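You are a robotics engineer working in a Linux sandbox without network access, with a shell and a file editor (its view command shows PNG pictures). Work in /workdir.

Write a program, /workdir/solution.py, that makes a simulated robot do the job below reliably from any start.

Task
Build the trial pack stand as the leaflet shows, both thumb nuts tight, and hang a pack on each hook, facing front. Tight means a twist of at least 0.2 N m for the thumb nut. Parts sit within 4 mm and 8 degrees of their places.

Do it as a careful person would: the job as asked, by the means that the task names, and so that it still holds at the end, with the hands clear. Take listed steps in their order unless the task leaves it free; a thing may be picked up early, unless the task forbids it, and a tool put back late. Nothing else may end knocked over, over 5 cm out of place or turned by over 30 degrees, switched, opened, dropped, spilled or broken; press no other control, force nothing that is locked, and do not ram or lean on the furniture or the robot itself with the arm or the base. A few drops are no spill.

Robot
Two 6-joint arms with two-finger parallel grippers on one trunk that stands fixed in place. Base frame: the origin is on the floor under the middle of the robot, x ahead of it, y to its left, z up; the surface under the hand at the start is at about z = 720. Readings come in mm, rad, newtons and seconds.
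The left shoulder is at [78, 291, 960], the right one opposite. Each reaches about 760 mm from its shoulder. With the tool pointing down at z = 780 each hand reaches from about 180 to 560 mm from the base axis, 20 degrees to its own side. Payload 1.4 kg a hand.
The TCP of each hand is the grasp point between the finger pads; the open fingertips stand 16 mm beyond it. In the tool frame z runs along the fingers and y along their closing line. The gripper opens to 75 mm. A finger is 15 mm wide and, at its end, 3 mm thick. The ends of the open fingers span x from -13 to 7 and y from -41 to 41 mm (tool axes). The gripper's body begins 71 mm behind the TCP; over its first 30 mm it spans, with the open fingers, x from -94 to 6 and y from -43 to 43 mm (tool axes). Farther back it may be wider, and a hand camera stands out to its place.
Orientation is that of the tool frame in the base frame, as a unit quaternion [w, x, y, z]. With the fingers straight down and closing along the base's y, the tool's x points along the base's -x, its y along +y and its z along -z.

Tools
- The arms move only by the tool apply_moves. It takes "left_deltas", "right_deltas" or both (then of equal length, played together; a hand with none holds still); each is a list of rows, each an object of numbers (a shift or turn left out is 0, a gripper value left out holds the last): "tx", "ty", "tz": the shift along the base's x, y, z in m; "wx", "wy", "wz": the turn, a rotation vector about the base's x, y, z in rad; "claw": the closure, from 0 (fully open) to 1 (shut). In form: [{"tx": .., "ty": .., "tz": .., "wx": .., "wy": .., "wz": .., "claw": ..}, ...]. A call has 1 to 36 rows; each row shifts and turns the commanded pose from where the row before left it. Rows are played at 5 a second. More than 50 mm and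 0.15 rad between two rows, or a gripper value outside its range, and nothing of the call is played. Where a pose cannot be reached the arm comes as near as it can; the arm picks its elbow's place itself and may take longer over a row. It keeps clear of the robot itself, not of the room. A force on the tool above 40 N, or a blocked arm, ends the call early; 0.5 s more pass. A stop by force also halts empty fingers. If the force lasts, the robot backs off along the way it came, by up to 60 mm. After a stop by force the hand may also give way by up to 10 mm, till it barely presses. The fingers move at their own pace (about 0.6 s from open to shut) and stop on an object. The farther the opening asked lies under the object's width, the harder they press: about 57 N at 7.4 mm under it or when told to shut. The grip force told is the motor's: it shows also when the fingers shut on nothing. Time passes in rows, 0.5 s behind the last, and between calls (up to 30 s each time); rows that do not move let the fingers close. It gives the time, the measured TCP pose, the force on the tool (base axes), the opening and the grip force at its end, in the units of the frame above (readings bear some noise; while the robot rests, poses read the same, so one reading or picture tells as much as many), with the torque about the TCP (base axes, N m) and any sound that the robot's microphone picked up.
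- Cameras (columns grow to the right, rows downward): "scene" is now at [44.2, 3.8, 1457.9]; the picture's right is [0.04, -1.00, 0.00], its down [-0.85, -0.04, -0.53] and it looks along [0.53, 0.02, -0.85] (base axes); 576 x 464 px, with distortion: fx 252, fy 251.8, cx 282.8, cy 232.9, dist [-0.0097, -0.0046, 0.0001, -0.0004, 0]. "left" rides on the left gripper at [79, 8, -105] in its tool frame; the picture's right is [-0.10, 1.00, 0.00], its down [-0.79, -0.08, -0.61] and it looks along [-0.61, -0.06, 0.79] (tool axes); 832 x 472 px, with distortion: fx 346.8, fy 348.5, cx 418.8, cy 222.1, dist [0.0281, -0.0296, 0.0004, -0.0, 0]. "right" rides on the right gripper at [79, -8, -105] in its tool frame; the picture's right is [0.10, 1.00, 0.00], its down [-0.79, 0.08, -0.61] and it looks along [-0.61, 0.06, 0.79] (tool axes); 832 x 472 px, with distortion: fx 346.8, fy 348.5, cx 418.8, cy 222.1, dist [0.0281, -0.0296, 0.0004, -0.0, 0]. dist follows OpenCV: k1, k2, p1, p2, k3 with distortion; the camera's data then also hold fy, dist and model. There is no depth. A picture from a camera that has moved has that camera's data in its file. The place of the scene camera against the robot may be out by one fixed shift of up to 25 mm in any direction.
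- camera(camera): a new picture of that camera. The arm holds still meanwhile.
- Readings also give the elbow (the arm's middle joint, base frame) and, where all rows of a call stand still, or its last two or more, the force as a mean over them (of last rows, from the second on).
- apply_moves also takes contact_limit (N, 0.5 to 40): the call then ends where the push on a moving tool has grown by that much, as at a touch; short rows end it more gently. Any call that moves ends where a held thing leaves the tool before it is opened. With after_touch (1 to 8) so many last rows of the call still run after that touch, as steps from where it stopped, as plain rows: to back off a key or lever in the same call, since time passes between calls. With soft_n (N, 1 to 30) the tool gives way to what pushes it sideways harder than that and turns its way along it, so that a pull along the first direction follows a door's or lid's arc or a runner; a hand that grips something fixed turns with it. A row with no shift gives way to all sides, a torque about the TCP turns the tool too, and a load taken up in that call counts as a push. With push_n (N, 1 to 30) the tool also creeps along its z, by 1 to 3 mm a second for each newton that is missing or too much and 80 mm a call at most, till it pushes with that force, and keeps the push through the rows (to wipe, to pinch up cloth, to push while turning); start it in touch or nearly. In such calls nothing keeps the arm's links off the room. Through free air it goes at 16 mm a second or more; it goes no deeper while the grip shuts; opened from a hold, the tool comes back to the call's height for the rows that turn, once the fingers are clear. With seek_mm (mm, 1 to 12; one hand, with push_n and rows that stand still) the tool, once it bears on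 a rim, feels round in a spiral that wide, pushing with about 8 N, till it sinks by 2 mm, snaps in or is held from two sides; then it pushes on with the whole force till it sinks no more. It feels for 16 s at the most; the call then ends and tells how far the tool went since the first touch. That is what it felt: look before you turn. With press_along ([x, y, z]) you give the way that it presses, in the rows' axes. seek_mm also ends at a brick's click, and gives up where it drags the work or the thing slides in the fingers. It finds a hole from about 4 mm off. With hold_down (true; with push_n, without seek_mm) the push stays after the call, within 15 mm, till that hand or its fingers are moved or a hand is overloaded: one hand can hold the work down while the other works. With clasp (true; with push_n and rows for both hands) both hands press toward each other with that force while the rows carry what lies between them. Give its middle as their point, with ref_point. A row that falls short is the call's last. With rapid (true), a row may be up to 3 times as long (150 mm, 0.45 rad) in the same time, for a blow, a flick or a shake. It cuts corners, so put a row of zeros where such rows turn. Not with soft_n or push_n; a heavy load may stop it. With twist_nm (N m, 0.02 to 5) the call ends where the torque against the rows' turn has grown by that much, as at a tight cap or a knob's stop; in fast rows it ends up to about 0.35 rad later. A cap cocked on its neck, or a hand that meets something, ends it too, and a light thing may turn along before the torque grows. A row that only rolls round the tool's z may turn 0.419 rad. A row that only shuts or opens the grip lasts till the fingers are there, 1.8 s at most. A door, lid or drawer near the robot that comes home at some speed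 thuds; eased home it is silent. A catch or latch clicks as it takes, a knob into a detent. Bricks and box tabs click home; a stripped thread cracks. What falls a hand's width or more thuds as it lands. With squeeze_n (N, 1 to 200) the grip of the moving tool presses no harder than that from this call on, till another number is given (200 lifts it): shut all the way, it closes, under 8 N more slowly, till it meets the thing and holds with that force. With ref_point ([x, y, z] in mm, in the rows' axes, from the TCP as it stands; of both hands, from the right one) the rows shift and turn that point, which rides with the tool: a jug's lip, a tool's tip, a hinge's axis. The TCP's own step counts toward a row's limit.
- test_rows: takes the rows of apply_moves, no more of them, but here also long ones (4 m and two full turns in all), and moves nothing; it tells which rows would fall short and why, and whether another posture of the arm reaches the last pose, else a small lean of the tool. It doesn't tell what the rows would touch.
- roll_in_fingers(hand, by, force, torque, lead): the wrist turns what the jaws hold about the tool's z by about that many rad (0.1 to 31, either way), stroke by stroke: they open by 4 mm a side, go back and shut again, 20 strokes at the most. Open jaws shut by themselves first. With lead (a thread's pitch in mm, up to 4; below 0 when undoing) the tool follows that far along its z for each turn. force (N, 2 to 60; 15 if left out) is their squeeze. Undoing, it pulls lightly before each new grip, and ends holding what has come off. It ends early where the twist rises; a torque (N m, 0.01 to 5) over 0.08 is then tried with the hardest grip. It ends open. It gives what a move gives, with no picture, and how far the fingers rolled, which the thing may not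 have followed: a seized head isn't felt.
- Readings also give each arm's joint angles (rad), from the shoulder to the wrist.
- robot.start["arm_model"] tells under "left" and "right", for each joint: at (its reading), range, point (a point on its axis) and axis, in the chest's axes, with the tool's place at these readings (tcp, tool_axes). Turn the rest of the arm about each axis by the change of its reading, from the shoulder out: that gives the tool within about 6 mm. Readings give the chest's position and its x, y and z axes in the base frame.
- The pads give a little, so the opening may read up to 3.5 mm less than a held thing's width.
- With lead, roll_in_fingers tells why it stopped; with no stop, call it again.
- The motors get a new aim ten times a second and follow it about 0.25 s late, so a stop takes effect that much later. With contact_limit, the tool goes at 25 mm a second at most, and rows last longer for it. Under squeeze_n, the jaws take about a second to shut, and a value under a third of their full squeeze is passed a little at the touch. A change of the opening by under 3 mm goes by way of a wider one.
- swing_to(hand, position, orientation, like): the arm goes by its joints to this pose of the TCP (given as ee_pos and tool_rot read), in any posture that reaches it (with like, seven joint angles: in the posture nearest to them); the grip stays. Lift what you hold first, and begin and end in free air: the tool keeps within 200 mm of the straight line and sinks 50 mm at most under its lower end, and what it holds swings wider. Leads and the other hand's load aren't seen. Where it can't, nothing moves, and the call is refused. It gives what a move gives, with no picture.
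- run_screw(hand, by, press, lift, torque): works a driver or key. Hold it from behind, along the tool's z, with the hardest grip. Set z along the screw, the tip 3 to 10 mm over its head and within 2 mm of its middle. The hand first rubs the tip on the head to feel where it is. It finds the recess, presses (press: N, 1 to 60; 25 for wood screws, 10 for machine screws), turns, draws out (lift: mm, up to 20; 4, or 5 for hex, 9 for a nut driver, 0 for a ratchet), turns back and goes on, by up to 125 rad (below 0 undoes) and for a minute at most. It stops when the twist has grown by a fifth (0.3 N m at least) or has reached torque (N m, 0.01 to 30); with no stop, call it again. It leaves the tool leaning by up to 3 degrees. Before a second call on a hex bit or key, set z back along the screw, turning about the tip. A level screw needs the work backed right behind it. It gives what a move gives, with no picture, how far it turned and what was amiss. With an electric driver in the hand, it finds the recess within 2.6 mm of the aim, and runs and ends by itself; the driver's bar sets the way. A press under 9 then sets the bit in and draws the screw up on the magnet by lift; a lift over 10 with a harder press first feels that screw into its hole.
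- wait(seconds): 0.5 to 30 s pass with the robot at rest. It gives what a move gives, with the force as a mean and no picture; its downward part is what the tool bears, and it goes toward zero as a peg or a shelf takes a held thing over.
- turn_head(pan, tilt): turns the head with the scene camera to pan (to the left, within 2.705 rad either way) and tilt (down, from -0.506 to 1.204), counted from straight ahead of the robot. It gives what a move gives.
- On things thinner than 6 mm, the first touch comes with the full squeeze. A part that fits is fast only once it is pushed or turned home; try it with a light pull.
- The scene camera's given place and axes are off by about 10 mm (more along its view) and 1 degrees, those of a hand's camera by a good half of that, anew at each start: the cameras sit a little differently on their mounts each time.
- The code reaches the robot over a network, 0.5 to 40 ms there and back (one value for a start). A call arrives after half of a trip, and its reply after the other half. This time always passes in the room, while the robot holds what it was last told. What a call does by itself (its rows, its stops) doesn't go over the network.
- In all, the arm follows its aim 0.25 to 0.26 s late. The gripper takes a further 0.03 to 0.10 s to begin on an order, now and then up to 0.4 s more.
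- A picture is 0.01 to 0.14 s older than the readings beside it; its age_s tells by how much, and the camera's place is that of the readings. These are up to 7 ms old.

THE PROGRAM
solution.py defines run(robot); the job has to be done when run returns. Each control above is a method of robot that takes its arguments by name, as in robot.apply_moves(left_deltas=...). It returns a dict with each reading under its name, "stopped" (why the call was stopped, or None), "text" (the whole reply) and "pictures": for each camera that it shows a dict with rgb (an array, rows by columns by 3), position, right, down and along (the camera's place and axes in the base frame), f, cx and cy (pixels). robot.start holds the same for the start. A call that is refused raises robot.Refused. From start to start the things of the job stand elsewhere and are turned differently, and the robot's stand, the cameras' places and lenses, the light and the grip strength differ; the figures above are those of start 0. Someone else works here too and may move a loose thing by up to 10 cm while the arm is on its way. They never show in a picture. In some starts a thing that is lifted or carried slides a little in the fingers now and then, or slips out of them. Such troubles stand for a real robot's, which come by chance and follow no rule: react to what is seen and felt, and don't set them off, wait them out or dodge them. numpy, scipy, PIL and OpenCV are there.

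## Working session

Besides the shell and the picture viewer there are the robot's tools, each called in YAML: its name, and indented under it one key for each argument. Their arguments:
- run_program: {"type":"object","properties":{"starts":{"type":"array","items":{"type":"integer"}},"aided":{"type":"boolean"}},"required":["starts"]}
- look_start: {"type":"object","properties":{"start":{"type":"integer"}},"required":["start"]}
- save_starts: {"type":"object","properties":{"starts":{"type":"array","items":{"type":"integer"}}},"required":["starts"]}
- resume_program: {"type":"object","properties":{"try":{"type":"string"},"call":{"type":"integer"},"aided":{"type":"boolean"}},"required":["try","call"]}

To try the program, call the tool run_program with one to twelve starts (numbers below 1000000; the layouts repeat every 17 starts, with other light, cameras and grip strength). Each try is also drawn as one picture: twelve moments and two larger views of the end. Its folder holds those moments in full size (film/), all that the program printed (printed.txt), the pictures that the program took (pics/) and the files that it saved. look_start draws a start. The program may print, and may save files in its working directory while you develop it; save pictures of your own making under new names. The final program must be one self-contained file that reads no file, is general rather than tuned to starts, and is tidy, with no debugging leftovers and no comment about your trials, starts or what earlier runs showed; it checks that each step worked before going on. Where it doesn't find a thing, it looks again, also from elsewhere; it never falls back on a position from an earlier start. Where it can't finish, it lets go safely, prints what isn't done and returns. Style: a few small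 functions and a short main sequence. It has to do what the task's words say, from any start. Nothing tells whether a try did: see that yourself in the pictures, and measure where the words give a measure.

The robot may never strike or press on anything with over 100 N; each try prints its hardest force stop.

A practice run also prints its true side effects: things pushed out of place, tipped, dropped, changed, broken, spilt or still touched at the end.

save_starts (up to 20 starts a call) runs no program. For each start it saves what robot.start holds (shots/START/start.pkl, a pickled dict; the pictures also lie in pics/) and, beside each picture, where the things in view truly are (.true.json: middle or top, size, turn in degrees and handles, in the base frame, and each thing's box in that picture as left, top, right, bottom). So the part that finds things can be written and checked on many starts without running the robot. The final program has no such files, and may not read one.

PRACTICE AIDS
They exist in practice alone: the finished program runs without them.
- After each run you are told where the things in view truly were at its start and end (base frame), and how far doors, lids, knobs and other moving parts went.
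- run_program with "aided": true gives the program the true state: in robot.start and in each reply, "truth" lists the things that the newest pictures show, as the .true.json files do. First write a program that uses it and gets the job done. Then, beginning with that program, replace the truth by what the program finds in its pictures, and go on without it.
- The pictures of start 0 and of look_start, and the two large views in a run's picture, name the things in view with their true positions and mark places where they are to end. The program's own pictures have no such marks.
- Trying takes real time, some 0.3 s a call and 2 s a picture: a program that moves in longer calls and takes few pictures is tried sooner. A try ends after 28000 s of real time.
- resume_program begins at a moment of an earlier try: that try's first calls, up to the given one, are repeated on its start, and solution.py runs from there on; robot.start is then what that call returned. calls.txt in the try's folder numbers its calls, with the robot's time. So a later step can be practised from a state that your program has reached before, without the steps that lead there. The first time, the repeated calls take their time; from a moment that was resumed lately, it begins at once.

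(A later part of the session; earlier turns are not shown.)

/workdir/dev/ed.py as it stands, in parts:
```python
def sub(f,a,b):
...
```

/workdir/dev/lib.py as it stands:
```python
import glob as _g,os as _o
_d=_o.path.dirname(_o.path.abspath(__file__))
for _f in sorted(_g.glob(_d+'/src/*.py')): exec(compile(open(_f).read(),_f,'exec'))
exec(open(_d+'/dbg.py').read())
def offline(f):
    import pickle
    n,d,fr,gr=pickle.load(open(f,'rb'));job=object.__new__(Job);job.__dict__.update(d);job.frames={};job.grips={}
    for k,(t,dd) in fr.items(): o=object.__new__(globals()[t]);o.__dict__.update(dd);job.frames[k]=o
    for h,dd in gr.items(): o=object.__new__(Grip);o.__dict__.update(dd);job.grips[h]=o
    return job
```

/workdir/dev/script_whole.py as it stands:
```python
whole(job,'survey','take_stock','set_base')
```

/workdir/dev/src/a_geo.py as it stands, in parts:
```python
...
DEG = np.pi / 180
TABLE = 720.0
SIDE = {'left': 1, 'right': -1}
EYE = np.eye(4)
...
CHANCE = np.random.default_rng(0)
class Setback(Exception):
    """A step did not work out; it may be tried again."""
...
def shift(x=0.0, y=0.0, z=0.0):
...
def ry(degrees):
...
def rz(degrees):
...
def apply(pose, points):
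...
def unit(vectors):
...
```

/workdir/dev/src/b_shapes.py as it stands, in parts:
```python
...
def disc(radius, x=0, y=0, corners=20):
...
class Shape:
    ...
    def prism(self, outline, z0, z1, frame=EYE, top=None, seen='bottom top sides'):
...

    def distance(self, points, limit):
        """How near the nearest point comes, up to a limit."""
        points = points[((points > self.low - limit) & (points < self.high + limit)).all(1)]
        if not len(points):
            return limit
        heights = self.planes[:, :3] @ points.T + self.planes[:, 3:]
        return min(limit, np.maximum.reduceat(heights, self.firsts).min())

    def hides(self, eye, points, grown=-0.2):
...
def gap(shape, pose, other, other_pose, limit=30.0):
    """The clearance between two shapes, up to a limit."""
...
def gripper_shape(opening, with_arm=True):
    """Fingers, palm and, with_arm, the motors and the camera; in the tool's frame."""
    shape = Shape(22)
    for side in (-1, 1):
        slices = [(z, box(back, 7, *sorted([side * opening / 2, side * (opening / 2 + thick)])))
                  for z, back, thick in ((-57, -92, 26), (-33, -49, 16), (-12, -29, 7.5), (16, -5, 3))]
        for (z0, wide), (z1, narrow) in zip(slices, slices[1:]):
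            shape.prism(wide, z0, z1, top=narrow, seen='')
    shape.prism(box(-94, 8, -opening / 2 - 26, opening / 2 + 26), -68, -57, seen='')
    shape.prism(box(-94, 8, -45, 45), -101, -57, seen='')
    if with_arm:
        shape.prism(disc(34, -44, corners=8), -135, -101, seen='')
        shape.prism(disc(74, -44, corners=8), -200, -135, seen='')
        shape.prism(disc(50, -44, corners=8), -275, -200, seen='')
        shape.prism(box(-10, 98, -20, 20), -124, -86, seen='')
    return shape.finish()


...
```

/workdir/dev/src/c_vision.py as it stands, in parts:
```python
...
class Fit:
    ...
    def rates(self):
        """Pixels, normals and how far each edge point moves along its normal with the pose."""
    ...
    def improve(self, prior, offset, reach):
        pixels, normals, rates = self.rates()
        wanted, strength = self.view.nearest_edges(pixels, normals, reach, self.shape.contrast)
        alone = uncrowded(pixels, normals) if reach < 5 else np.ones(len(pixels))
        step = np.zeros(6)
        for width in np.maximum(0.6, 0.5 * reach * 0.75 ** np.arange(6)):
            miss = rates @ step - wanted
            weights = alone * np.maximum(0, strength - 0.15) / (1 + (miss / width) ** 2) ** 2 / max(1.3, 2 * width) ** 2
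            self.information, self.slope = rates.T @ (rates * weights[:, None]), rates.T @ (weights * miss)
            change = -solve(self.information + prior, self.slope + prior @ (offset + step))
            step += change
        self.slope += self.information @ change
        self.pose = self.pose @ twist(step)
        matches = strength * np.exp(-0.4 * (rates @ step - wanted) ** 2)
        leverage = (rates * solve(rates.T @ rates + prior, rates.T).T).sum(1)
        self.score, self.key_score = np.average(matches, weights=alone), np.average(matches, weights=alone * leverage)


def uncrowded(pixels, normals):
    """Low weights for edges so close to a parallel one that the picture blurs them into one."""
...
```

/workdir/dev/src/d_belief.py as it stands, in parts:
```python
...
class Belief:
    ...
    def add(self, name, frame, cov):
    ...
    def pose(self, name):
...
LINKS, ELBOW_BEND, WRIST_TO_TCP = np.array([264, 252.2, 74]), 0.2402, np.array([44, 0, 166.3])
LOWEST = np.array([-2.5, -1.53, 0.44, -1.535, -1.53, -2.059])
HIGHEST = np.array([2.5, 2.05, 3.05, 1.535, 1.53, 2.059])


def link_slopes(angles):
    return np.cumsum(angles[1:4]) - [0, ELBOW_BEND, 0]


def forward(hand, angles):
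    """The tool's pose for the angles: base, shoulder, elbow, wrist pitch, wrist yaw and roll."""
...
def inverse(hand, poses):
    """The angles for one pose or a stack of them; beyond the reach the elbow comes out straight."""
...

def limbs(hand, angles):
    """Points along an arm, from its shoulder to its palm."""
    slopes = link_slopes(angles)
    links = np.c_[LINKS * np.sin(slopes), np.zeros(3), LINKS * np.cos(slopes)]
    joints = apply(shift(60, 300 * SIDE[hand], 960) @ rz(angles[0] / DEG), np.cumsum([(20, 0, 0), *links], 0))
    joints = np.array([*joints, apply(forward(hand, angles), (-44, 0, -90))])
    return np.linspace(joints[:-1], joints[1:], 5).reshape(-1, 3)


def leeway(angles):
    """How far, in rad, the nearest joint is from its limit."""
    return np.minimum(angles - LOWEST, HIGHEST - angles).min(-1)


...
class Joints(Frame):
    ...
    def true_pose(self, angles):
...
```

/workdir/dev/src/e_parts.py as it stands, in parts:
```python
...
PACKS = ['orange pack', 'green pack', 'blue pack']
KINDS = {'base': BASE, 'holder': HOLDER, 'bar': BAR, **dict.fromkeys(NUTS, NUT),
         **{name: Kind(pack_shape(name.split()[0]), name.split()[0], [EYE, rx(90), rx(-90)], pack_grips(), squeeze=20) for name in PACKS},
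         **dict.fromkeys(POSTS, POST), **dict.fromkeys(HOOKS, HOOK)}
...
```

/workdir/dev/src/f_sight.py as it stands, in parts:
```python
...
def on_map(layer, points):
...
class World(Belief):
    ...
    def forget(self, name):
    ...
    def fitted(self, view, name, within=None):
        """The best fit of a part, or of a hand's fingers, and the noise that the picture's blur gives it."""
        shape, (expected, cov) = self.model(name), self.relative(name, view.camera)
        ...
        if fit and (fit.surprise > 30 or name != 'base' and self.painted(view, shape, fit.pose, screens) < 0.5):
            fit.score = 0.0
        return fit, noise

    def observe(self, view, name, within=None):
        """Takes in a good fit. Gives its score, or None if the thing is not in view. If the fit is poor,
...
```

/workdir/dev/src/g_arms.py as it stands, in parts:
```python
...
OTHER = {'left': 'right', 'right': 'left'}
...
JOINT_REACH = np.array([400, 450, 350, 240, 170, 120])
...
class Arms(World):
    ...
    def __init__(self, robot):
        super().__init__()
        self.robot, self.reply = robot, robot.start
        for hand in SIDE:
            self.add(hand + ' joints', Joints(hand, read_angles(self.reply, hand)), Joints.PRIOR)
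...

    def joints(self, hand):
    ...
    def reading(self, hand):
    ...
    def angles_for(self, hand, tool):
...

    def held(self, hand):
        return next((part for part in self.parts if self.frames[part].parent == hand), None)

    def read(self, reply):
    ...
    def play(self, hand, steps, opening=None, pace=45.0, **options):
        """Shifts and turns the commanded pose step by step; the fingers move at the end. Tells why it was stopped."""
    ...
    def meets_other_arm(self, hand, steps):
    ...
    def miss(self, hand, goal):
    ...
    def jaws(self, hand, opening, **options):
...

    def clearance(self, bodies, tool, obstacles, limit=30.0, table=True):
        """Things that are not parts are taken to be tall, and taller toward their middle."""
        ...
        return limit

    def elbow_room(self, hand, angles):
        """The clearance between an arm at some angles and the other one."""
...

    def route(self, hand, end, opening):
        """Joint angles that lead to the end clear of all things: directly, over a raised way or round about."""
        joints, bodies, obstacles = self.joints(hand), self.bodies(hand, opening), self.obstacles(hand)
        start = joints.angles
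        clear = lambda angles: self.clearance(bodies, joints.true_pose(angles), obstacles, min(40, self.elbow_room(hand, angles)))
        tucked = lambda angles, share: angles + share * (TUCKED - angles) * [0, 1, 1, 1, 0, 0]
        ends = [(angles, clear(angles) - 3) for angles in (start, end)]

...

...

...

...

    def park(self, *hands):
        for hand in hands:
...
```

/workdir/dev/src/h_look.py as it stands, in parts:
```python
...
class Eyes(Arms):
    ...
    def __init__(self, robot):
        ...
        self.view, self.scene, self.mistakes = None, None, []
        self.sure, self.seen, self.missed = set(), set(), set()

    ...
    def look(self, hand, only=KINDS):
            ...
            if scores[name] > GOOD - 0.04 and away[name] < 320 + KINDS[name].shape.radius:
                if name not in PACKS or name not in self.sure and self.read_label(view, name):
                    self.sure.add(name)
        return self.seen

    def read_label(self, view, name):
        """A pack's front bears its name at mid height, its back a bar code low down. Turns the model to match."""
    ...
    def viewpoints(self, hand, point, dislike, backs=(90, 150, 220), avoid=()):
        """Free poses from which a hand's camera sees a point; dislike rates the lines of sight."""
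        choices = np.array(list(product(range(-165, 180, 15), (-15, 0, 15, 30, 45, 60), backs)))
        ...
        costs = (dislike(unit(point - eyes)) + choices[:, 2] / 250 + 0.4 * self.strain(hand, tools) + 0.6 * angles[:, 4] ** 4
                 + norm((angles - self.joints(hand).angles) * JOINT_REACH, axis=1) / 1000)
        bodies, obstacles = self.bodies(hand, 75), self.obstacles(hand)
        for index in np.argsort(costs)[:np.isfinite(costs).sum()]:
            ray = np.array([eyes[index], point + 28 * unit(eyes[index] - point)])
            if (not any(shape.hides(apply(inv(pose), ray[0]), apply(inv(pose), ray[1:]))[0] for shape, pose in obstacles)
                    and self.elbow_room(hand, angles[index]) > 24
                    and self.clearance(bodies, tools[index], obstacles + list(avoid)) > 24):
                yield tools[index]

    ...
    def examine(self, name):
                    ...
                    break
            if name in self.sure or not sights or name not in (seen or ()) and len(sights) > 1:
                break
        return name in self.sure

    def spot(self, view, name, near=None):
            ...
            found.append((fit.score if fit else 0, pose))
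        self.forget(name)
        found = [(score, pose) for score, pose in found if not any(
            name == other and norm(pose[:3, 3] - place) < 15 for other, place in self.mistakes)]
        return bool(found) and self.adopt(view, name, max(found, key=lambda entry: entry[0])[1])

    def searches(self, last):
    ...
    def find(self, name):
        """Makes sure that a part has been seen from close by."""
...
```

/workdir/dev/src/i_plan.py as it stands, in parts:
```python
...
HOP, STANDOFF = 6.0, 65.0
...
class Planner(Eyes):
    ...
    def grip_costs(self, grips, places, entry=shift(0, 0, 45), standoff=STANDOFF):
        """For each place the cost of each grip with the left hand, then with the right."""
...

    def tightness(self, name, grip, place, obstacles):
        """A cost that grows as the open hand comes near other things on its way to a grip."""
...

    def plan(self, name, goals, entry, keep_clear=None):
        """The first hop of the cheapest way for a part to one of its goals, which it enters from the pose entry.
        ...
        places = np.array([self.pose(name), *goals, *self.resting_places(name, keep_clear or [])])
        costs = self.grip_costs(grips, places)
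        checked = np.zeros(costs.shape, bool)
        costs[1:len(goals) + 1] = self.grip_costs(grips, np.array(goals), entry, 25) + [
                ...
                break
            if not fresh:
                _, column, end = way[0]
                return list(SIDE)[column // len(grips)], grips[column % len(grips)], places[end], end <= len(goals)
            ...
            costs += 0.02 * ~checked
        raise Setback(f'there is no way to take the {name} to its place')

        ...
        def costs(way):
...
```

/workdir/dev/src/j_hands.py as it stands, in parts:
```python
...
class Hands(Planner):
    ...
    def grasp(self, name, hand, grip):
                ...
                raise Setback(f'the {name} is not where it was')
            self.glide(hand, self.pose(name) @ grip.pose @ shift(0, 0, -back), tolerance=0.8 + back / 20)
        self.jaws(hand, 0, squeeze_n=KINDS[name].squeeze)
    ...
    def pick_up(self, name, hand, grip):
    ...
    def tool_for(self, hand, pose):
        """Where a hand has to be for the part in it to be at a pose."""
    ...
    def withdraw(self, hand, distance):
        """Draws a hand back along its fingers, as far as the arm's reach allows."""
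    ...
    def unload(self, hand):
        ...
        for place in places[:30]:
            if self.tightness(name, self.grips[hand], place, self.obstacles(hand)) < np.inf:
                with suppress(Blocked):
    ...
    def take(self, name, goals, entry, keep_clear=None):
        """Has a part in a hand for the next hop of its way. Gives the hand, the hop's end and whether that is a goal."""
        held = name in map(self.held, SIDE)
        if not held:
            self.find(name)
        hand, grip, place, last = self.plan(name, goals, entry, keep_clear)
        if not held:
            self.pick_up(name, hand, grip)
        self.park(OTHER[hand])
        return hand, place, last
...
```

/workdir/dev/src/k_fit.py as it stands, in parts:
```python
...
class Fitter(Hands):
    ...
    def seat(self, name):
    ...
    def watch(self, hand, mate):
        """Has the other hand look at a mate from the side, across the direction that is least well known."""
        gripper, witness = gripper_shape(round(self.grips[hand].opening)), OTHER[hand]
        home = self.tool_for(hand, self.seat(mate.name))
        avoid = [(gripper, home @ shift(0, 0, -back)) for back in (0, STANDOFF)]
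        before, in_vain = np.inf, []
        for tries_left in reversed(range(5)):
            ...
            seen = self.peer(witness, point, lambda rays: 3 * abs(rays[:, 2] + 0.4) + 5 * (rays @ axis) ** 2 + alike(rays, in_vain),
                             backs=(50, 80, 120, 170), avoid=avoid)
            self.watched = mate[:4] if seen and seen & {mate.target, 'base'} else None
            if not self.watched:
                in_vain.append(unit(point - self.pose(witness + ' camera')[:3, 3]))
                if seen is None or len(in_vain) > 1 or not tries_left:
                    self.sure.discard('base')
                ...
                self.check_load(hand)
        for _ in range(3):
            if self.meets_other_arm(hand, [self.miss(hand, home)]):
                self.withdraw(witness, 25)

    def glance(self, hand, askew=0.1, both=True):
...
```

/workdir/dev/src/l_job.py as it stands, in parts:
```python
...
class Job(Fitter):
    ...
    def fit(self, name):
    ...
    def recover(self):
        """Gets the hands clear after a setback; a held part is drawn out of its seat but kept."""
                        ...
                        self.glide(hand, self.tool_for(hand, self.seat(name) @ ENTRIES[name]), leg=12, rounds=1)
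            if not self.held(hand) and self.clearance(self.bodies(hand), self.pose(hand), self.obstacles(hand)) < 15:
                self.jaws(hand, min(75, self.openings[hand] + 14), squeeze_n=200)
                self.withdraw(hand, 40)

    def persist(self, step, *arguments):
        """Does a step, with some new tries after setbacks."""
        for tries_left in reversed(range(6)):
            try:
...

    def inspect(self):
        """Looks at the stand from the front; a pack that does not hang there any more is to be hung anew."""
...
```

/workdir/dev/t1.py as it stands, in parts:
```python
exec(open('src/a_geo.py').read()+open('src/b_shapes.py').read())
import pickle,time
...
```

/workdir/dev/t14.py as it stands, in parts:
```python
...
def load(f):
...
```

```bash
cd /workdir/dev; cp script_whole.py script.py; head -12 /workdir/runs/044*/log.txt | cut -c1-250 | tail -3; cat > /tmp/t3.py <<'E'
import sys;sys.path.insert(0,'/workdir/dev')
from lib import *
from scipy.optimize import least_squares
D=pickle.load(open(glob.glob('/workdir/runs/044*')[0]+'/meet.pkl','rb'))
S=[(a,qa,b,(q0+q1)/2) for a,qa,b,q0,q1 in D]
er=np.array([norm(limbs(a,qa)[:,None]-limbs(b,qb),axis=2).min()-110 for a,qa,b,qb in S])
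G=gripper_shape(75)
gg=np.array([gap(G,forward(a,qa),G,forward(b,qb),100) for a,qa,b,qb in S])
print('elbow',np.percentile(er,[0,5,25,50,75,95,100]),'gap',np.percentile(gg,[0,5,25,50,75,95,100]),'min',np.percentile(np.minimum(er,gg),[0,5,25,50,75,90,95,99,100]))
def chain(h,q):
    sl=link_slopes(q);links=np.c_[LINKS*np.sin(sl),np.zeros(3),LINKS*np.cos(sl)]
    return apply(shift(60,300*SIDE[h],960)@rz(q[0]/DEG),np.cumsum([(20,0,0),*links],0)),forward(h,q)
C=[(chain(a,qa),chain(b,qb)) for a,qa,b,qb in S]
J=np.array([[c[0][0],c[1][0]] for c in C]);T=np.array([[c[0][1],c[1][1]] for c in C])
t=np.linspace(0,1,14)[:,None]
def balls(p):
    P=[];R=[]
    for k in range(3):
        P.append(J[:,:,k,None]*(1-t)+J[:,:,k+1,None]*t);R.append(np.full(14,p[k]))
    for k in range(3,len(p),5):
        x0,z0,x1,z1,r=p[k:k+5];loc=np.array([x0,0,z0])*(1-t)+np.array([x1,0,z1])*t
        P.append(np.einsum('nhij,kj->nhki',T[:,:,:3,:3],loc)+T[:,:,None,:3,3]);R.append(np.full(14,r))
    return np.concatenate(P,2),np.concatenate(R)
def dist(p,which=False):
    P,R=balls(p);d=norm(P[:,0,:,None]-P[:,1,None],axis=3)-R[:,None]-R
    d=d.reshape(len(d),-1)
    return (d.min(1),d.argmin(1)) if which else d.min(1)
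np.set_printoptions(precision=0)
for p0 in ([55,55,55,-44,-166,0,0,55],[55,55,55,-44,-166,-20,-60,60,0,-60,0,0,35],[55,55,55,-44,-166,-20,-60,60,0,-60,0,0,35,0,-105,80,-105,30]):
    r=least_squares(dist,np.array(p0,float),loss='soft_l1',f_scale=4,max_nfev=25,x_scale=10)
    d,w=dist(r.x,True);n=int(np.sqrt(balls(r.x)[1].size**2))
    print(r.x,'res',np.percentile(d,[0,1,5,25,50,75,95,99,100]),np.bincount(np.r_[w//n//14,w%n//14]))
E
python3 /tmp/t3.py
```

```text
every row is in reach
left hand would fall short: row 20, 21, 22, 23 (row 20: the arm would meet the other arm; short by 9.0 mm and 0.0 rad; another posture of the arm reaches the last pose)
every row is in reach
elbow [-70.3 -34.4  -9.6   5.   18.6  51.7 120.4] gap [-32.4 -22.5 -18.8 -12.5  -4.5  11.8  59.6] min [-70.3 -34.4 -20.1 -13.1  -4.6   4.   11.1  20.8  48.8]
[ 106.   21.   72.  -34. -164.  -50. -194.   25.] res [-62. -36. -26. -11.  -1.  18.  49.  79.  91.] [  28    0 1372]
[  70.   56.   68.  -55. -212.  -50. -192.   64.  -54. -197.  -23.  -86.   53.] res [-63. -40. -26. -10.   0.   9.  38.  60.  94.] [  4  42 741 134 479]
[  59.   59.   67.  -63. -230.  -35. -179.   59.  -22.  -87.  -22.  -87.   53.    2.  -91. -124. -170.  -46.] res [-60. -43. -27. -10.   0.  10.  38.  60.  94.] [  2  51 733 149 465]
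```

```bash
cd /workdir/dev; cat >> /tmp/t3.py <<'E'
job=offline('/workdir/runs/043_start1/ck_0418.pkl')
qa,qb=job.joints('left').angles,job.joints('right').angles
print(qa/DEG,qb/DEG,job.elbow_room('left',qa),gap(gripper_shape(26),job.pose('left'),G,job.pose('right'),100),gap(gripper_shape(26),job.reading('left'),G,job.reading('right'),100))
m=np.minimum(er,gg)
for i in np.argsort(-m)[:10]:
    a,qa,b,qb=S[i];d=norm(limbs(a,qa)[:,None]-limbs(b,qb),axis=2);k=np.unravel_index(d.argmin(),d.shape)
    Ta,Tb=forward(a,qa),forward(b,qb)
    print(round(er[i]),round(gg[i]),k[0]%4,k[1]%4,'b in a',(inv(Ta)@Tb)[:3,3],(inv(Ta)@Tb)[:3,0]*10,(inv(Ta)@Tb)[:3,2]*10)
job=offline('/workdir/runs/043_start1/ck_0418.pkl');X=inv(job.reading('left'))@job.reading('right');print(X[:3,3],X[:3,0]*10,X[:3,2]*10)
E
sed -i 's/^for p0 in (\[55/for p0 in () and ([55/' /tmp/t3.py; python3 /tmp/t3.py
```

```text
elbow [-70.3 -34.4  -9.6   5.   18.6  51.7 120.4] gap [-32.4 -22.5 -18.8 -12.5  -4.5  11.8  59.6] min [-70.3 -34.4 -20.1 -13.1  -4.6   4.   11.1  20.8  48.8]
[-13.  31.  82.  65.  -1. -93.] [67. 29. 75. 45. 33. 40.] 49.09735442599191 52.98721935909512 51.24715678692638
49 60 1 3 b in a [ 122.  -94. -191.] [ 7. -5.  5.] [-1.  6.  8.]
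45 38 1 3 b in a [  95. -115. -242.] [ 8. -7.  0.] [3. 4. 9.]
31 47 1 2 b in a [-128.  138. -145.] [-1.  6.  8.] [-2. -8.  6.]
120 23 3 3 b in a [197.  28.  35.] [-7.  6.  5.] [ 3. -4.  9.]
22 23 1 3 b in a [118.  36. -78.] [6. 6. 6.] [-5. -3.  8.]
61 22 3 3 b in a [-27. 156. -62.] [9. 3. 3.] [-2. -3.  9.]
64 21 2 3 b in a [ -98. -156. -134.] [-1.  3.  9.] [ 8. -5.  3.]
21 26 1 3 b in a [-120.  -91. -175.] [-3. -6.  7.] [1. 7. 7.]
60 20 2 3 b in a [ -59. -145. -136.] [ 9. -3. -4.] [4. 1. 9.]
55 20 2 3 b in a [-100. -125. -126.] [ 8. -5. -4.] [5. 1. 9.]
[ 64. 132. -82.] [3. 7. 7.] [-3. -6.  7.]
```

```bash
cd /workdir/dev; cat > /tmp/t4.py <<'E'
import sys;sys.path.insert(0,'/workdir/dev')
from lib import *
from scipy.optimize import least_squares
D=pickle.load(open(glob.glob('/workdir/runs/044*')[0]+'/meet.pkl','rb'))
S=[(a,qa,b,(q0+q1)/2) for a,qa,b,q0,q1 in D]
job=offline('/workdir/runs/043_start1/ck_0418.pkl');S.append(('left',job.joints('left').angles,'right',job.joints('right').angles))
def frames(h,q):
    F=[];T=shift(60,300*SIDE[h],960)@rz(q[0]/DEG)@shift(20)
    for s,l in zip(link_slopes(q),LINKS): F.append(T@ry(s/DEG));T=F[-1]@shift(0,0,l)@ry(-s/DEG)
    return F+[forward(h,q)]
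F=np.array([[frames(a,qa),frames(b,qb)] for a,qa,b,qb in S])
B0=[(0,0,0,130,45),(0,0,0,264,55),(1,-40,0,60,45),(1,-30,0,120,45),(1,-15,0,185,45),(1,0,0,252,45),(2,0,0,74,45),(3,-44,0,-130,45),(3,-44,25,-80,45),(3,-44,-25,-80,45),(3,-10,35,-20,25),(3,-10,-35,-20,25),(3,0,38,8,15),(3,0,-38,8,15),(3,75,0,-105,35),(3,25,0,-105,25),(2,0,0,20,45)]
B0=np.array(B0,float);K=B0[:,0].astype(int)
def dist(p,which=False):
    p=p.reshape(-1,4);P=np.einsum('nhkij,kj->nhki',F[:,:,K,:3,:3],p[:,:3])+F[:,:,K,:3,3]
    d=(norm(P[:,0,:,None]-P[:,1,None],axis=3)-p[:,3,None]-p[:,3]).reshape(len(F),-1)
    return (d.min(1),d.argmin(1)) if which else d.min(1)
np.set_printoptions(precision=0)
p0=B0[:,1:].ravel();print(np.percentile(dist(p0),[0,1,5,25,50,75,95,99,100]),dist(p0)[-1])
r=least_squares(lambda p:np.r_[dist(p),(p-p0)*.15],p0,loss='soft_l1',f_scale=4,max_nfev=60,x_scale=10)
d,w=dist(r.x,True);n=len(K)
print(np.c_[K,r.x.reshape(-1,4),np.bincount(np.r_[w//n,w%n],minlength=n)],'res',np.percentile(d,[0,1,5,25,50,75,95,99,100]),d[-1])
E
python3 /tmp/t4.py
```

```text
Traceback (most recent call last):
  File "/tmp/t4.py", line 19, in <module>
    p0=B0[:,1:].ravel();print(np.percentile(dist(p0),[0,1,5,25,50,75,95,99,100]),dist(p0)[-1])
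                                            ~~~~^^^^
  File "/tmp/t4.py", line 15, in dist
    p=p.reshape(-1,4);P=np.einsum('nhkij,kj->nhki',F[:,:,K,:3,:3],p[:,:3])+F[:,:,K,:3,3]
                        ~~~~~~~~~~~~~~~~~~~~~~~~~~~~~~~~~~~~~~~~~~~~~~~~~~^~~~~~~~~~~~~~
ValueError: operands could not be broadcast together with shapes (701,2,17,3) (17,701,2,3) 
```

```bash
cd /workdir/dev; sed -i 's/+F\[:,:,K,:3,3\]/+F[:,:,K][...,:3,3]/' /tmp/t4.py; python3 /tmp/t4.py
```

```text
[-79. -66. -51. -31.  -9.   9.  35.  60.  68.] 64.55527559945095
[[   0.    0.    0.  130.   45.    1.]
 [   0.    7.    1.  266.   55.    1.]
 [   1.  -59.    0.   27.   85.    9.]
 [   1.  -20.    1.  151.   34.   23.]
 [   1.   10.   -2.  259.   45.   60.]
 [   1.   -4.   -1.  244.   50.  121.]
 [   2.  -66.   -1.   69.   35.  518.]
 [   3.  -45.    0. -155.   32.  133.]
 [   3.  -82.   48.  -66.   16.  169.]
 [   3.  -85.  -51.  -63.   13.  178.]
 [   3.  -22.   46.  -21.    9.   30.]
 [   3.   -8.  -70.  -27.   13.   46.]
 [   3.    5.   51.   11.    6.   15.]
 [   3.   -3.  -41.   66.    0.    4.]
 [   3.   91.   -1. -122.    8.   40.]
 [   3.   26.   22. -100.    8.   15.]
 [   2.    0.    2.   20.   41.   39.]] res [-19. -11.  -8.  -3.  -0.   3.   8.  15.  27.] 6.777109484944006
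```

```bash
cd /workdir/dev; for s in 3 4 6; do grep -A3 "twist_nm" /workdir/runs/043_start$s/log.txt | grep apply | head -7 | sed 's/  */ /g; s/apply//; s/{.twist_nm.: 0.15}/T/;s/{.squeeze_n.: 200}/S/' | cut -c1-125; echo; done; grep -h "twist_nm" /workdir/runs/043_start4/log.txt | grep stopped | head -1 | cut -c130-500; sed -n '752,754p' /workdir/runs/043_start12/calls.txt | cut -c1-300
```

```text
 #350  l n7 [ 0.1 -0.9 -4. -2. 2.4 -55.4] T [437.4, 117.5, 899.7] F [-4.9, 0.2, 18.3] w 25.5 Tz 0.06 52.1 
 #351  l n2 [0. 0. 0. 0. 0. 0.] [436.6, 114.7, 889.7] F [-5.1, 2.4, 0.1] w 39.5 Tz 0.06 0.1 
 #352  l n12 [-0.7 -2.6 17. 3.2 -3.4 90. ] [436.7, 109.1, 906.3] F [-5.9, 2.7, -1.0] w 39.5 Tz -0.07 0.0 
 #355  l n12 [ -0.3 5.9 -6.2 -3.5 4.6 -95. ] T [433.4, 115.3, 902.1] F [-1.3, -2.5, 7.5] w 25.2 Tz 0.03 52.0 
 #356  l n2 [0. 0. 0. 0. 0. 0.] [434.1, 115.1, 900.6] F [-2.8, 1.2, 0.4] w 39.2 Tz 0.02 0.0 
 #357  l n12 [ 1.9 -2.7 5.6 3.8 -4.3 95.1] [439.2, 111.8, 905.7] F [-6.0, 3.8, -1.2] w 39.2 Tz -0.06 0.1 
 #360  l n4 [-3.1 -0.7 -2.3 1.2 -1.2 32.5] T [436.9, 113.2, 904.8] F [9.1, -4.0, 6.5] w 25.5 Tz -0.06 52.4 

 #513  l n27 [ 1.3 -5.2 -0.4 4.3 -0.2 -213.9] T [479.2, 170.9, 900.6] F [-6.2, 1.2, 12.1] w 25.2 Tz 0.09 58.7 
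 #514  l n2 [0. 0. 0. 0. 0. 0.] [479.3, 170.3, 902.9] F [-0.9, 0.2, 1.1] w 39.3 Tz 0.01 0.1 
 #515  l n30 [ -1.5 1.2 1.8 -4. -0. 236.3] [478.3, 170.4, 893.0] F [8.8, -1.4, 0.2] w 39.3 Tz -0.04 0.0 
 #518  l n30 [ 1.4 -1.1 8.3 2.5 -1. -231.7] T [491.1, 162.9, 899.6] F [-8.8, 2.6, -1.3] w 0.0 Tz -0.08 43.3 stopped in row 22
 #519  l n2 [0. 0. 0. 0. 0. 0.] [492.1, 162.8, 901.0] F [-8.8, 2.8, -2.2] w 38.9 Tz 0.01 0.1 
 #520  l n19 [-14.3 8.5 3.3 -0.6 2.6 150.6] [473.3, 174.6, 901.8] F [5.9, -1.0, 0.7] w 38.9 Tz -0.07 0.1 
 #537  l n25 [ 4.8 -5.6 1.3 4.2 -0.3 -197.8] T [478.8, 167.5, 902.1] F [7.1, -3.7, 0.7] w 25.7 Tz 0.1 59.2 

 #426  l n27 [ -5.1 1.8 0.8 13.6 -2.5 -214.4] T [453.6, 159.9, 905.9] F [-6.3, 1.4, 10.2] w 25.7 Tz 0.08 55.0 
 #427  l n2 [0. 0. 0. 0. 0. 0.] [453.3, 160.1, 902.2] F [-1.3, 0.2, 2.8] w 38.6 Tz 0.09 0.1 
 #428  l n30 [ 4.1 -1.9 7.7 -14.8 2.6 235.7] [457.5, 156.5, 906.5] F [8.2, -1.4, 1.3] w 38.6 Tz -0.05 0.2 
 #431  l n30 [ -5.5 -0.5 1.3 14.4 -3.5 -231.2] T [453.5, 155.4, 906.8] F [-6.1, 2.1, 0.8] w 25.4 Tz 0.06 54.7 
 #432  l n2 [0. 0. 0. 0. 0. 0.] [453.0, 155.9, 906.8] F [4.3, -2.3, 0.5] w 39.4 Tz 0.04 0.1 
 #433  l n29 [ 4.3 2.4 3.5 -15.2 2.7 231.4] [455.1, 159.0, 912.0] F [8.0, -1.8, -0.2] w 39.4 Tz -0.04 0.0 
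 #436  l n29 [ -3.1 -2.4 -4.1 15. -2.9 -231.4] T [454.2, 156.0, 911.3] F [3.3, -2.6, 6.6] w 25.4 Tz 0.07 54.5 

.0 Tz -0.08 43.3 stopped in row 22 (left hand): the held thing left the tool; the commanded pose is now the measured one
752 818.2 s apply_moves
753 820.2 s apply_moves
754 826.6 s apply_moves
```

```bash
cd /workdir/dev; cp -r src bak/src_1300; cat > /tmp/e.py <<'E'
import sys;sys.path.insert(0,'/workdir/dev')
from ed import sub
import re
def cut(f,a,b,new):
    f='/workdir/dev/src/'+f;s=open(f).read();i=s.index(a);j=s.index(b,i) if b else len(s);open(f,'w').write(s[:i]+new+s[j:])
# A: balls
cut('d_belief.py','def limbs(','def leeway','''def limbs(hand, angles):
    """The middles of the BALLS of an arm."""
    joint, frames = shift(60, 300 * SIDE[hand], 960) @ rz(angles[0] / DEG) @ shift(20), []
    for slope, length in zip(link_slopes(angles), LINKS):
        frames.append(joint @ ry(slope / DEG))
        joint = joint @ shift(length * np.sin(slope), 0, length * np.cos(slope))
    frames = np.array([*frames, forward(hand, angles)])[BALLS[:, 0]]
    return (frames[:, :3, :3] @ BALLS[:, 1:4, None])[..., 0] + frames[:, :3, 3]


''')
sub('d_belief.py','''HIGHEST = np.array([2.5, 2.05, 3.05, 1.535, 1.53, 2.059])
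''','''HIGHEST = np.array([2.5, 2.05, 3.05, 1.535, 1.53, 2.059])
# Balls that fill an arm: the link (3 is the tool), the middle in its frame and the radius.
BALLS = np.array([(0, 0, 0, 130, 45), (0, 0, 0, 264, 55), (1, -55, 0, 30, 75), (1, -30, 0, 100, 40), (1, -20, 0, 170, 38),
                  (1, 0, 0, 250, 51), (2, 0, 0, 20, 42), (2, -66, 0, 69, 35), (3, -45, 0, -155, 33), (3, -44, 0, -90, 35),
                  (3, -83, 50, -65, 15), (3, -83, -50, -65, 15), (3, -15, 50, -22, 13), (3, -15, -50, -22, 13),
                  (3, 0, 45, 10, 10), (3, 0, -45, 10, 10), (3, 85, 0, -115, 15), (3, 30, 0, -100, 22)])
''')
sub('b_shapes.py','''    def distance(self, points, limit):
        """How near the nearest point comes, up to a limit."""
        points = points[((points > self.low - limit) & (points < self.high + limit)).all(1)]
        if not len(points):
            return limit
        heights = self.planes[:, :3] @ points.T + self.planes[:, 3:]
        return min(limit, np.maximum.reduceat(heights, self.firsts).min())
''','''    def distance(self, points, limit, radii=0):
        """How near the nearest point or ball comes, up to a limit."""
        near = np.maximum(self.low - points, points - self.high).max(1) < limit + radii
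        if not near.any():
            return limit
        heights = self.planes[:, :3] @ points[near].T + self.planes[:, 3:] - np.broadcast_to(radii, len(near))[near]
        return min(limit, np.maximum.reduceat(heights, self.firsts).min())
''')
sub('b_shapes.py','''        shape.prism(disc(34, -44, corners=8), -135, -101, seen='')
        shape.prism(disc(74, -44, corners=8), -200, -135, seen='')
        shape.prism(disc(50, -44, corners=8), -275, -200, seen='')
''','''        shape.prism(disc(40, -44, corners=8), -200, -101, seen='')
''')
cut('g_arms.py','    def clearance(','    def route(','''    def headroom(self, points):
        """How far points are from things that are not parts. Those are taken to be tall, and taller toward their middle."""
        room = on_map(self.room, points)
        return np.maximum(room, (points[:, 2] - TABLE - 100 + 1.5 * np.minimum(room, 0)) / 1.5)

    def clearance(self, bodies, tool, obstacles, limit=30.0, table=True):
        for shape, offset in bodies:
            dots = apply(tool @ offset, shape.dots)
            limit = min(limit, dots[:, 2].min() - TABLE if table else limit, self.headroom(dots).min())
            for other, where in obstacles:
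                limit = gap(shape, tool @ offset, other, where, limit) if limit > 0 else limit
        return limit

    def arm_room(self, hand, angles, obstacles, others=()):
        """The clearance of an arm above its hand from things, and of all of it from the other arm at some angles."""
        balls, radii, arm = limbs(hand, angles), BALLS[:, 4], BALLS[:, 0] < 3
        limit = min(40, (self.headroom(balls) - 0.7 * radii)[arm].min())
        for other in others:
            limit = min(limit, (norm(balls[:, None] - limbs(OTHER[hand], other), axis=2) - radii[:, None] - radii).min() - 5)
        for shape, pose in obstacles:
            limit = shape.distance(apply(inv(pose), balls[arm]), limit, radii[arm])
        return limit

    def room_at(self, hand, angles, bodies, obstacles, others=()):
        """The clearance of a whole arm at some angles."""
        limit = self.arm_room(hand, angles, obstacles, [self.joints(OTHER[hand]).angles, *others])
        return self.clearance(bodies, self.joints(hand).true_pose(angles), obstacles, limit)

''')
sub('g_arms.py','''        joints, bodies, obstacles = self.joints(hand), self.bodies(hand, opening), self.obstacles(hand)
        start = joints.angles
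        clear = lambda angles: self.clearance(bodies, joints.true_pose(angles), obstacles, min(40, self.elbow_room(hand, angles)))
''','''        start, bodies, obstacles = self.joints(hand).angles, self.bodies(hand, opening), self.obstacles(hand)
        clear = lambda angles: self.room_at(hand, angles, bodies, obstacles)
''')
sub('g_arms.py','''    def park(self, *hands):''','''    def give_way(self, hand):
        """Takes a hand away from the other arm if it has got close to it."""
        bodies, obstacles = self.bodies(hand), self.obstacles(hand)
        room = lambda way: self.room_at(hand, inverse(hand, shift(*way) @ self.reading(hand)), bodies, obstacles)
        if self.arm_room(hand, self.joints(hand).angles, [], [self.joints(OTHER[hand]).angles]) < 25:
            way = max(20 * unit(np.array(list(product((-1, 0, 1), repeat=3)))), key=lambda way: room(way) + room(2 * way))
            self.play(hand, [np.r_[2 * way, 0, 0, 0]], pace=15)

    def park(self, *hands):''')
sub('g_arms.py',"        self.robot, self.reply = robot, robot.start\n","        self.robot, self.reply, self.setbacks = robot, robot.start, 0\n")
sub('g_arms.py',"    def held(self, hand):",'''    def whims(self, count):
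        """Random costs that vary the choices when a step is tried again."""
        return CHANCE.uniform(0, min(2, 0.7 * self.setbacks), count)

    def held(self, hand):''')
# B: viewpoints
sub('h_look.py','''        """Free poses from which a hand's camera sees a point; dislike rates the lines of sight."""''',
'''        """Free poses from which a hand's camera sees a point. dislike rates the lines of sight; avoid lists
        poses that the other hand is going to take."""''')
sub('h_look.py','''norm((angles - self.joints(hand).angles) * JOINT_REACH, axis=1) / 1000)
        bodies, obstacles = self.bodies(hand, 75), self.obstacles(hand)
''','''norm((angles - self.joints(hand).angles) * JOINT_REACH, axis=1) / 1000 + self.whims(len(tools)))
        bodies, obstacles = self.bodies(hand, 75), self.obstacles(hand)
        later = [(gripper_shape(round(self.openings[OTHER[hand]]) + 20), pose) for pose in avoid]
        others = [self.angles_for(OTHER[hand], pose) for pose in avoid]
''')
sub('h_look.py','''                    and self.elbow_room(hand, angles[index]) > 24
                    and self.clearance(bodies, tools[index], obstacles + list(avoid)) > 24):
''','''                    and self.room_at(hand, angles[index], bodies, obstacles + later, others) > 20):
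''')
sub('k_fit.py','''        gripper, witness = gripper_shape(round(self.grips[hand].opening)), OTHER[hand]
        home = self.tool_for(hand, self.seat(mate.name))
        avoid = [(gripper, home @ shift(0, 0, -back)) for back in (0, STANDOFF)]
''','''        witness, home = OTHER[hand], self.tool_for(hand, self.seat(mate.name))
''')
sub('k_fit.py','''                             backs=(50, 80, 120, 170), avoid=avoid)
            self.watched = mate[:4] if seen and seen & {mate.target, 'base'} else None
''','''                             backs=(50, 80, 120, 170, 220, 270), avoid=[home, home @ shift(0, 0, -STANDOFF)])
            if seen is None:
                break
            self.watched = mate[:4] if seen & {mate.target, 'base'} else None
''')
sub('k_fit.py',"if seen is None or len(in_vain) > 1 or not tries_left:","if len(in_vain) > 1 or not tries_left:")
sub('k_fit.py','''        for _ in range(3):
            if self.meets_other_arm(hand, [self.miss(hand, home)]):
                self.withdraw(witness, 25)
''','''        if self.meets_other_arm(hand, [self.miss(hand, home)]):
            self.withdraw(witness, 40)
''')
# plan: arm room per hand
cut('i_plan.py','    def tightness(','    def plan(','''    def tightness(self, name, hand, grip, place, obstacles):
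        """A cost that grows as the open hand or its arm comes near other things on the way to a grip."""
        bodies, own = [(gripper_shape(round(grip.opening)), EYE)], KINDS[name].shape
        room = min(9, self.arm_room(hand, self.angles_for(hand, place @ grip.pose), obstacles) - 5)
        for back in (0, 20, 40, STANDOFF):
            tool = place @ grip.pose @ shift(0, 0, -back)
            room = self.clearance(bodies, tool, obstacles, room, table=False)
            if room < 1.5 or gap(bodies[0][0], tool, own, place, 2) < 1.5:
                return np.inf
        return (9 - room) / 3

''')
cut('i_plan.py',"            if not fresh:\n","        raise Setback(f'there is no way to take",'''            row, column = fresh[0] if fresh else way[0][:2]
            hand, grip = list(SIDE)[column // len(grips)], grips[column % len(grips)]
            if not fresh:
                return hand, grip, places[way[0][2]], way[0][2] <= len(goals)
            if row == 0 or row > len(goals):
                costs[row, column] += self.tightness(name, hand, grip, places[row], obstacles + (keep_clear or []) * bool(row))
            elif keep_clear is None:
                costs[row, column] += sum(self.tightness(name, hand, grip, place, obstacles) for place in (places[row], entry @ places[row]))
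            checked[row, column] = True
            costs += 0.02 * ~checked
''')
sub('i_plan.py',"        costs = self.grip_costs(grips, places)\n        checked","        costs = self.grip_costs(grips, places) + self.whims(2 * len(grips))\n        checked")
sub('j_hands.py',"self.tightness(name, self.grips[hand], place","self.tightness(name, hand, self.grips[hand], place")
# E: labels
sub('h_look.py',"self.sure, self.seen, self.missed = set(), set(), set()","self.sure, self.faced, self.seen, self.missed = set(), set(), set(), set()")
sub('h_look.py','''                if name not in PACKS or name not in self.sure and self.read_label(view, name):
                    self.sure.add(name)
''','''                self.sure.add(name)
                if name in PACKS and self.read_label(view, name):
                    self.faced.add(name)
''')
sub('h_look.py','''            if name in self.sure or not sights or name not in (seen or ()) and len(sights) > 1:
                break
''','''            known = name in self.sure and (name not in PACKS or name in self.faced)
            if known or not sights or name not in (seen or ()) and len(sights) > 1:
                break
''')
sub('h_look.py','''        self.forget(name)
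        self.sure.discard(name)
        self.mistakes = []
''','''        self.forget(name)
        self.sure.discard(name)
        self.faced.discard(name)
        self.mistakes = []
''')
sub('j_hands.py','''        held = name in map(self.held, SIDE)
        if not held:
            self.find(name)
        hand, grip, place, last = self.plan(name, goals, entry, keep_clear)
        if not held:
            self.pick_up(name, hand, grip)
''','''        if name not in map(self.held, SIDE):
            if name in PACKS and name not in self.faced:
                self.sure.discard(name)
            self.find(name)
            self.pick_up(name, *self.plan(name, goals, entry, keep_clear)[:2])
        hand, _, place, last = self.plan(name, goals, entry, keep_clear)
''')
# G
sub('j_hands.py',"tolerance=0.8 + back / 20)","tolerance=0.8 + back / 20, contact_limit=22)")
sub('l_job.py','''            if not self.held(hand) and self.clearance(self.bodies(hand), self.pose(hand), self.obstacles(hand)) < 15:
                self.jaws(hand, min(75, self.openings[hand] + 14), squeeze_n=200)
                self.withdraw(hand, 40)
''','''            if not self.held(hand):
                if self.clearance(self.bodies(hand), self.pose(hand), self.obstacles(hand)) < 15:
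                    self.jaws(hand, min(75, self.openings[hand] + 14), squeeze_n=200)
                    self.withdraw(hand, 40)
                self.give_way(hand)
''')
cut('l_job.py',"        for tries_left in reversed(range(6)):","    def inspect(",'''        for self.setbacks in range(7):
            try:
                return step(*arguments)
            except (Setback, self.robot.Refused) as setback:
                print(f'Setback: {setback}.')
                self.sure -= {'base', *arguments}
                self.recover()
        raise Setback('too many setbacks')

''')
# D: support
sub('c_vision.py',"""        self.score, self.key_score = np.average(matches, weights=alone), np.average(matches, weights=alone * leverage)
""","""        self.score, self.key_score = np.average(matches, weights=alone), np.average(matches, weights=alone * leverage)
        pulls = alone[:, None] * unit(rates[:, :3]) ** 2
        self.support = (matches @ pulls + 1) / (pulls.sum(0) + 2)
""")
sub('f_sight.py',"""            fit.score = 0.0
""","""            fit.score = 0.0
        if fit and name == 'base':
            fit.score = min(fit.score, 1.7 * fit.support[0])
""")
E
python3 /tmp/e.py; python3 - <<'E'
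import sys;sys.path.insert(0,'/workdir/dev')
from lib import *
D=pickle.load(open(glob.glob('/workdir/runs/044*')[0]+'/meet.pkl','rb'))
job=offline('/workdir/runs/043_start1/ck_0418.pkl');job.room[:]=100
print(np.percentile([job.arm_room(a,qa,[],[(q0+q1)/2]) for a,qa,b,q0,q1 in D],[0,5,50,95,99,100]),job.arm_room('left',job.joints('left').angles,[],[job.joints('right').angles]))
E
```

```text
[-51.9 -29.3  -8.    3.8  10.8  17.3] 8.760430354424074
```

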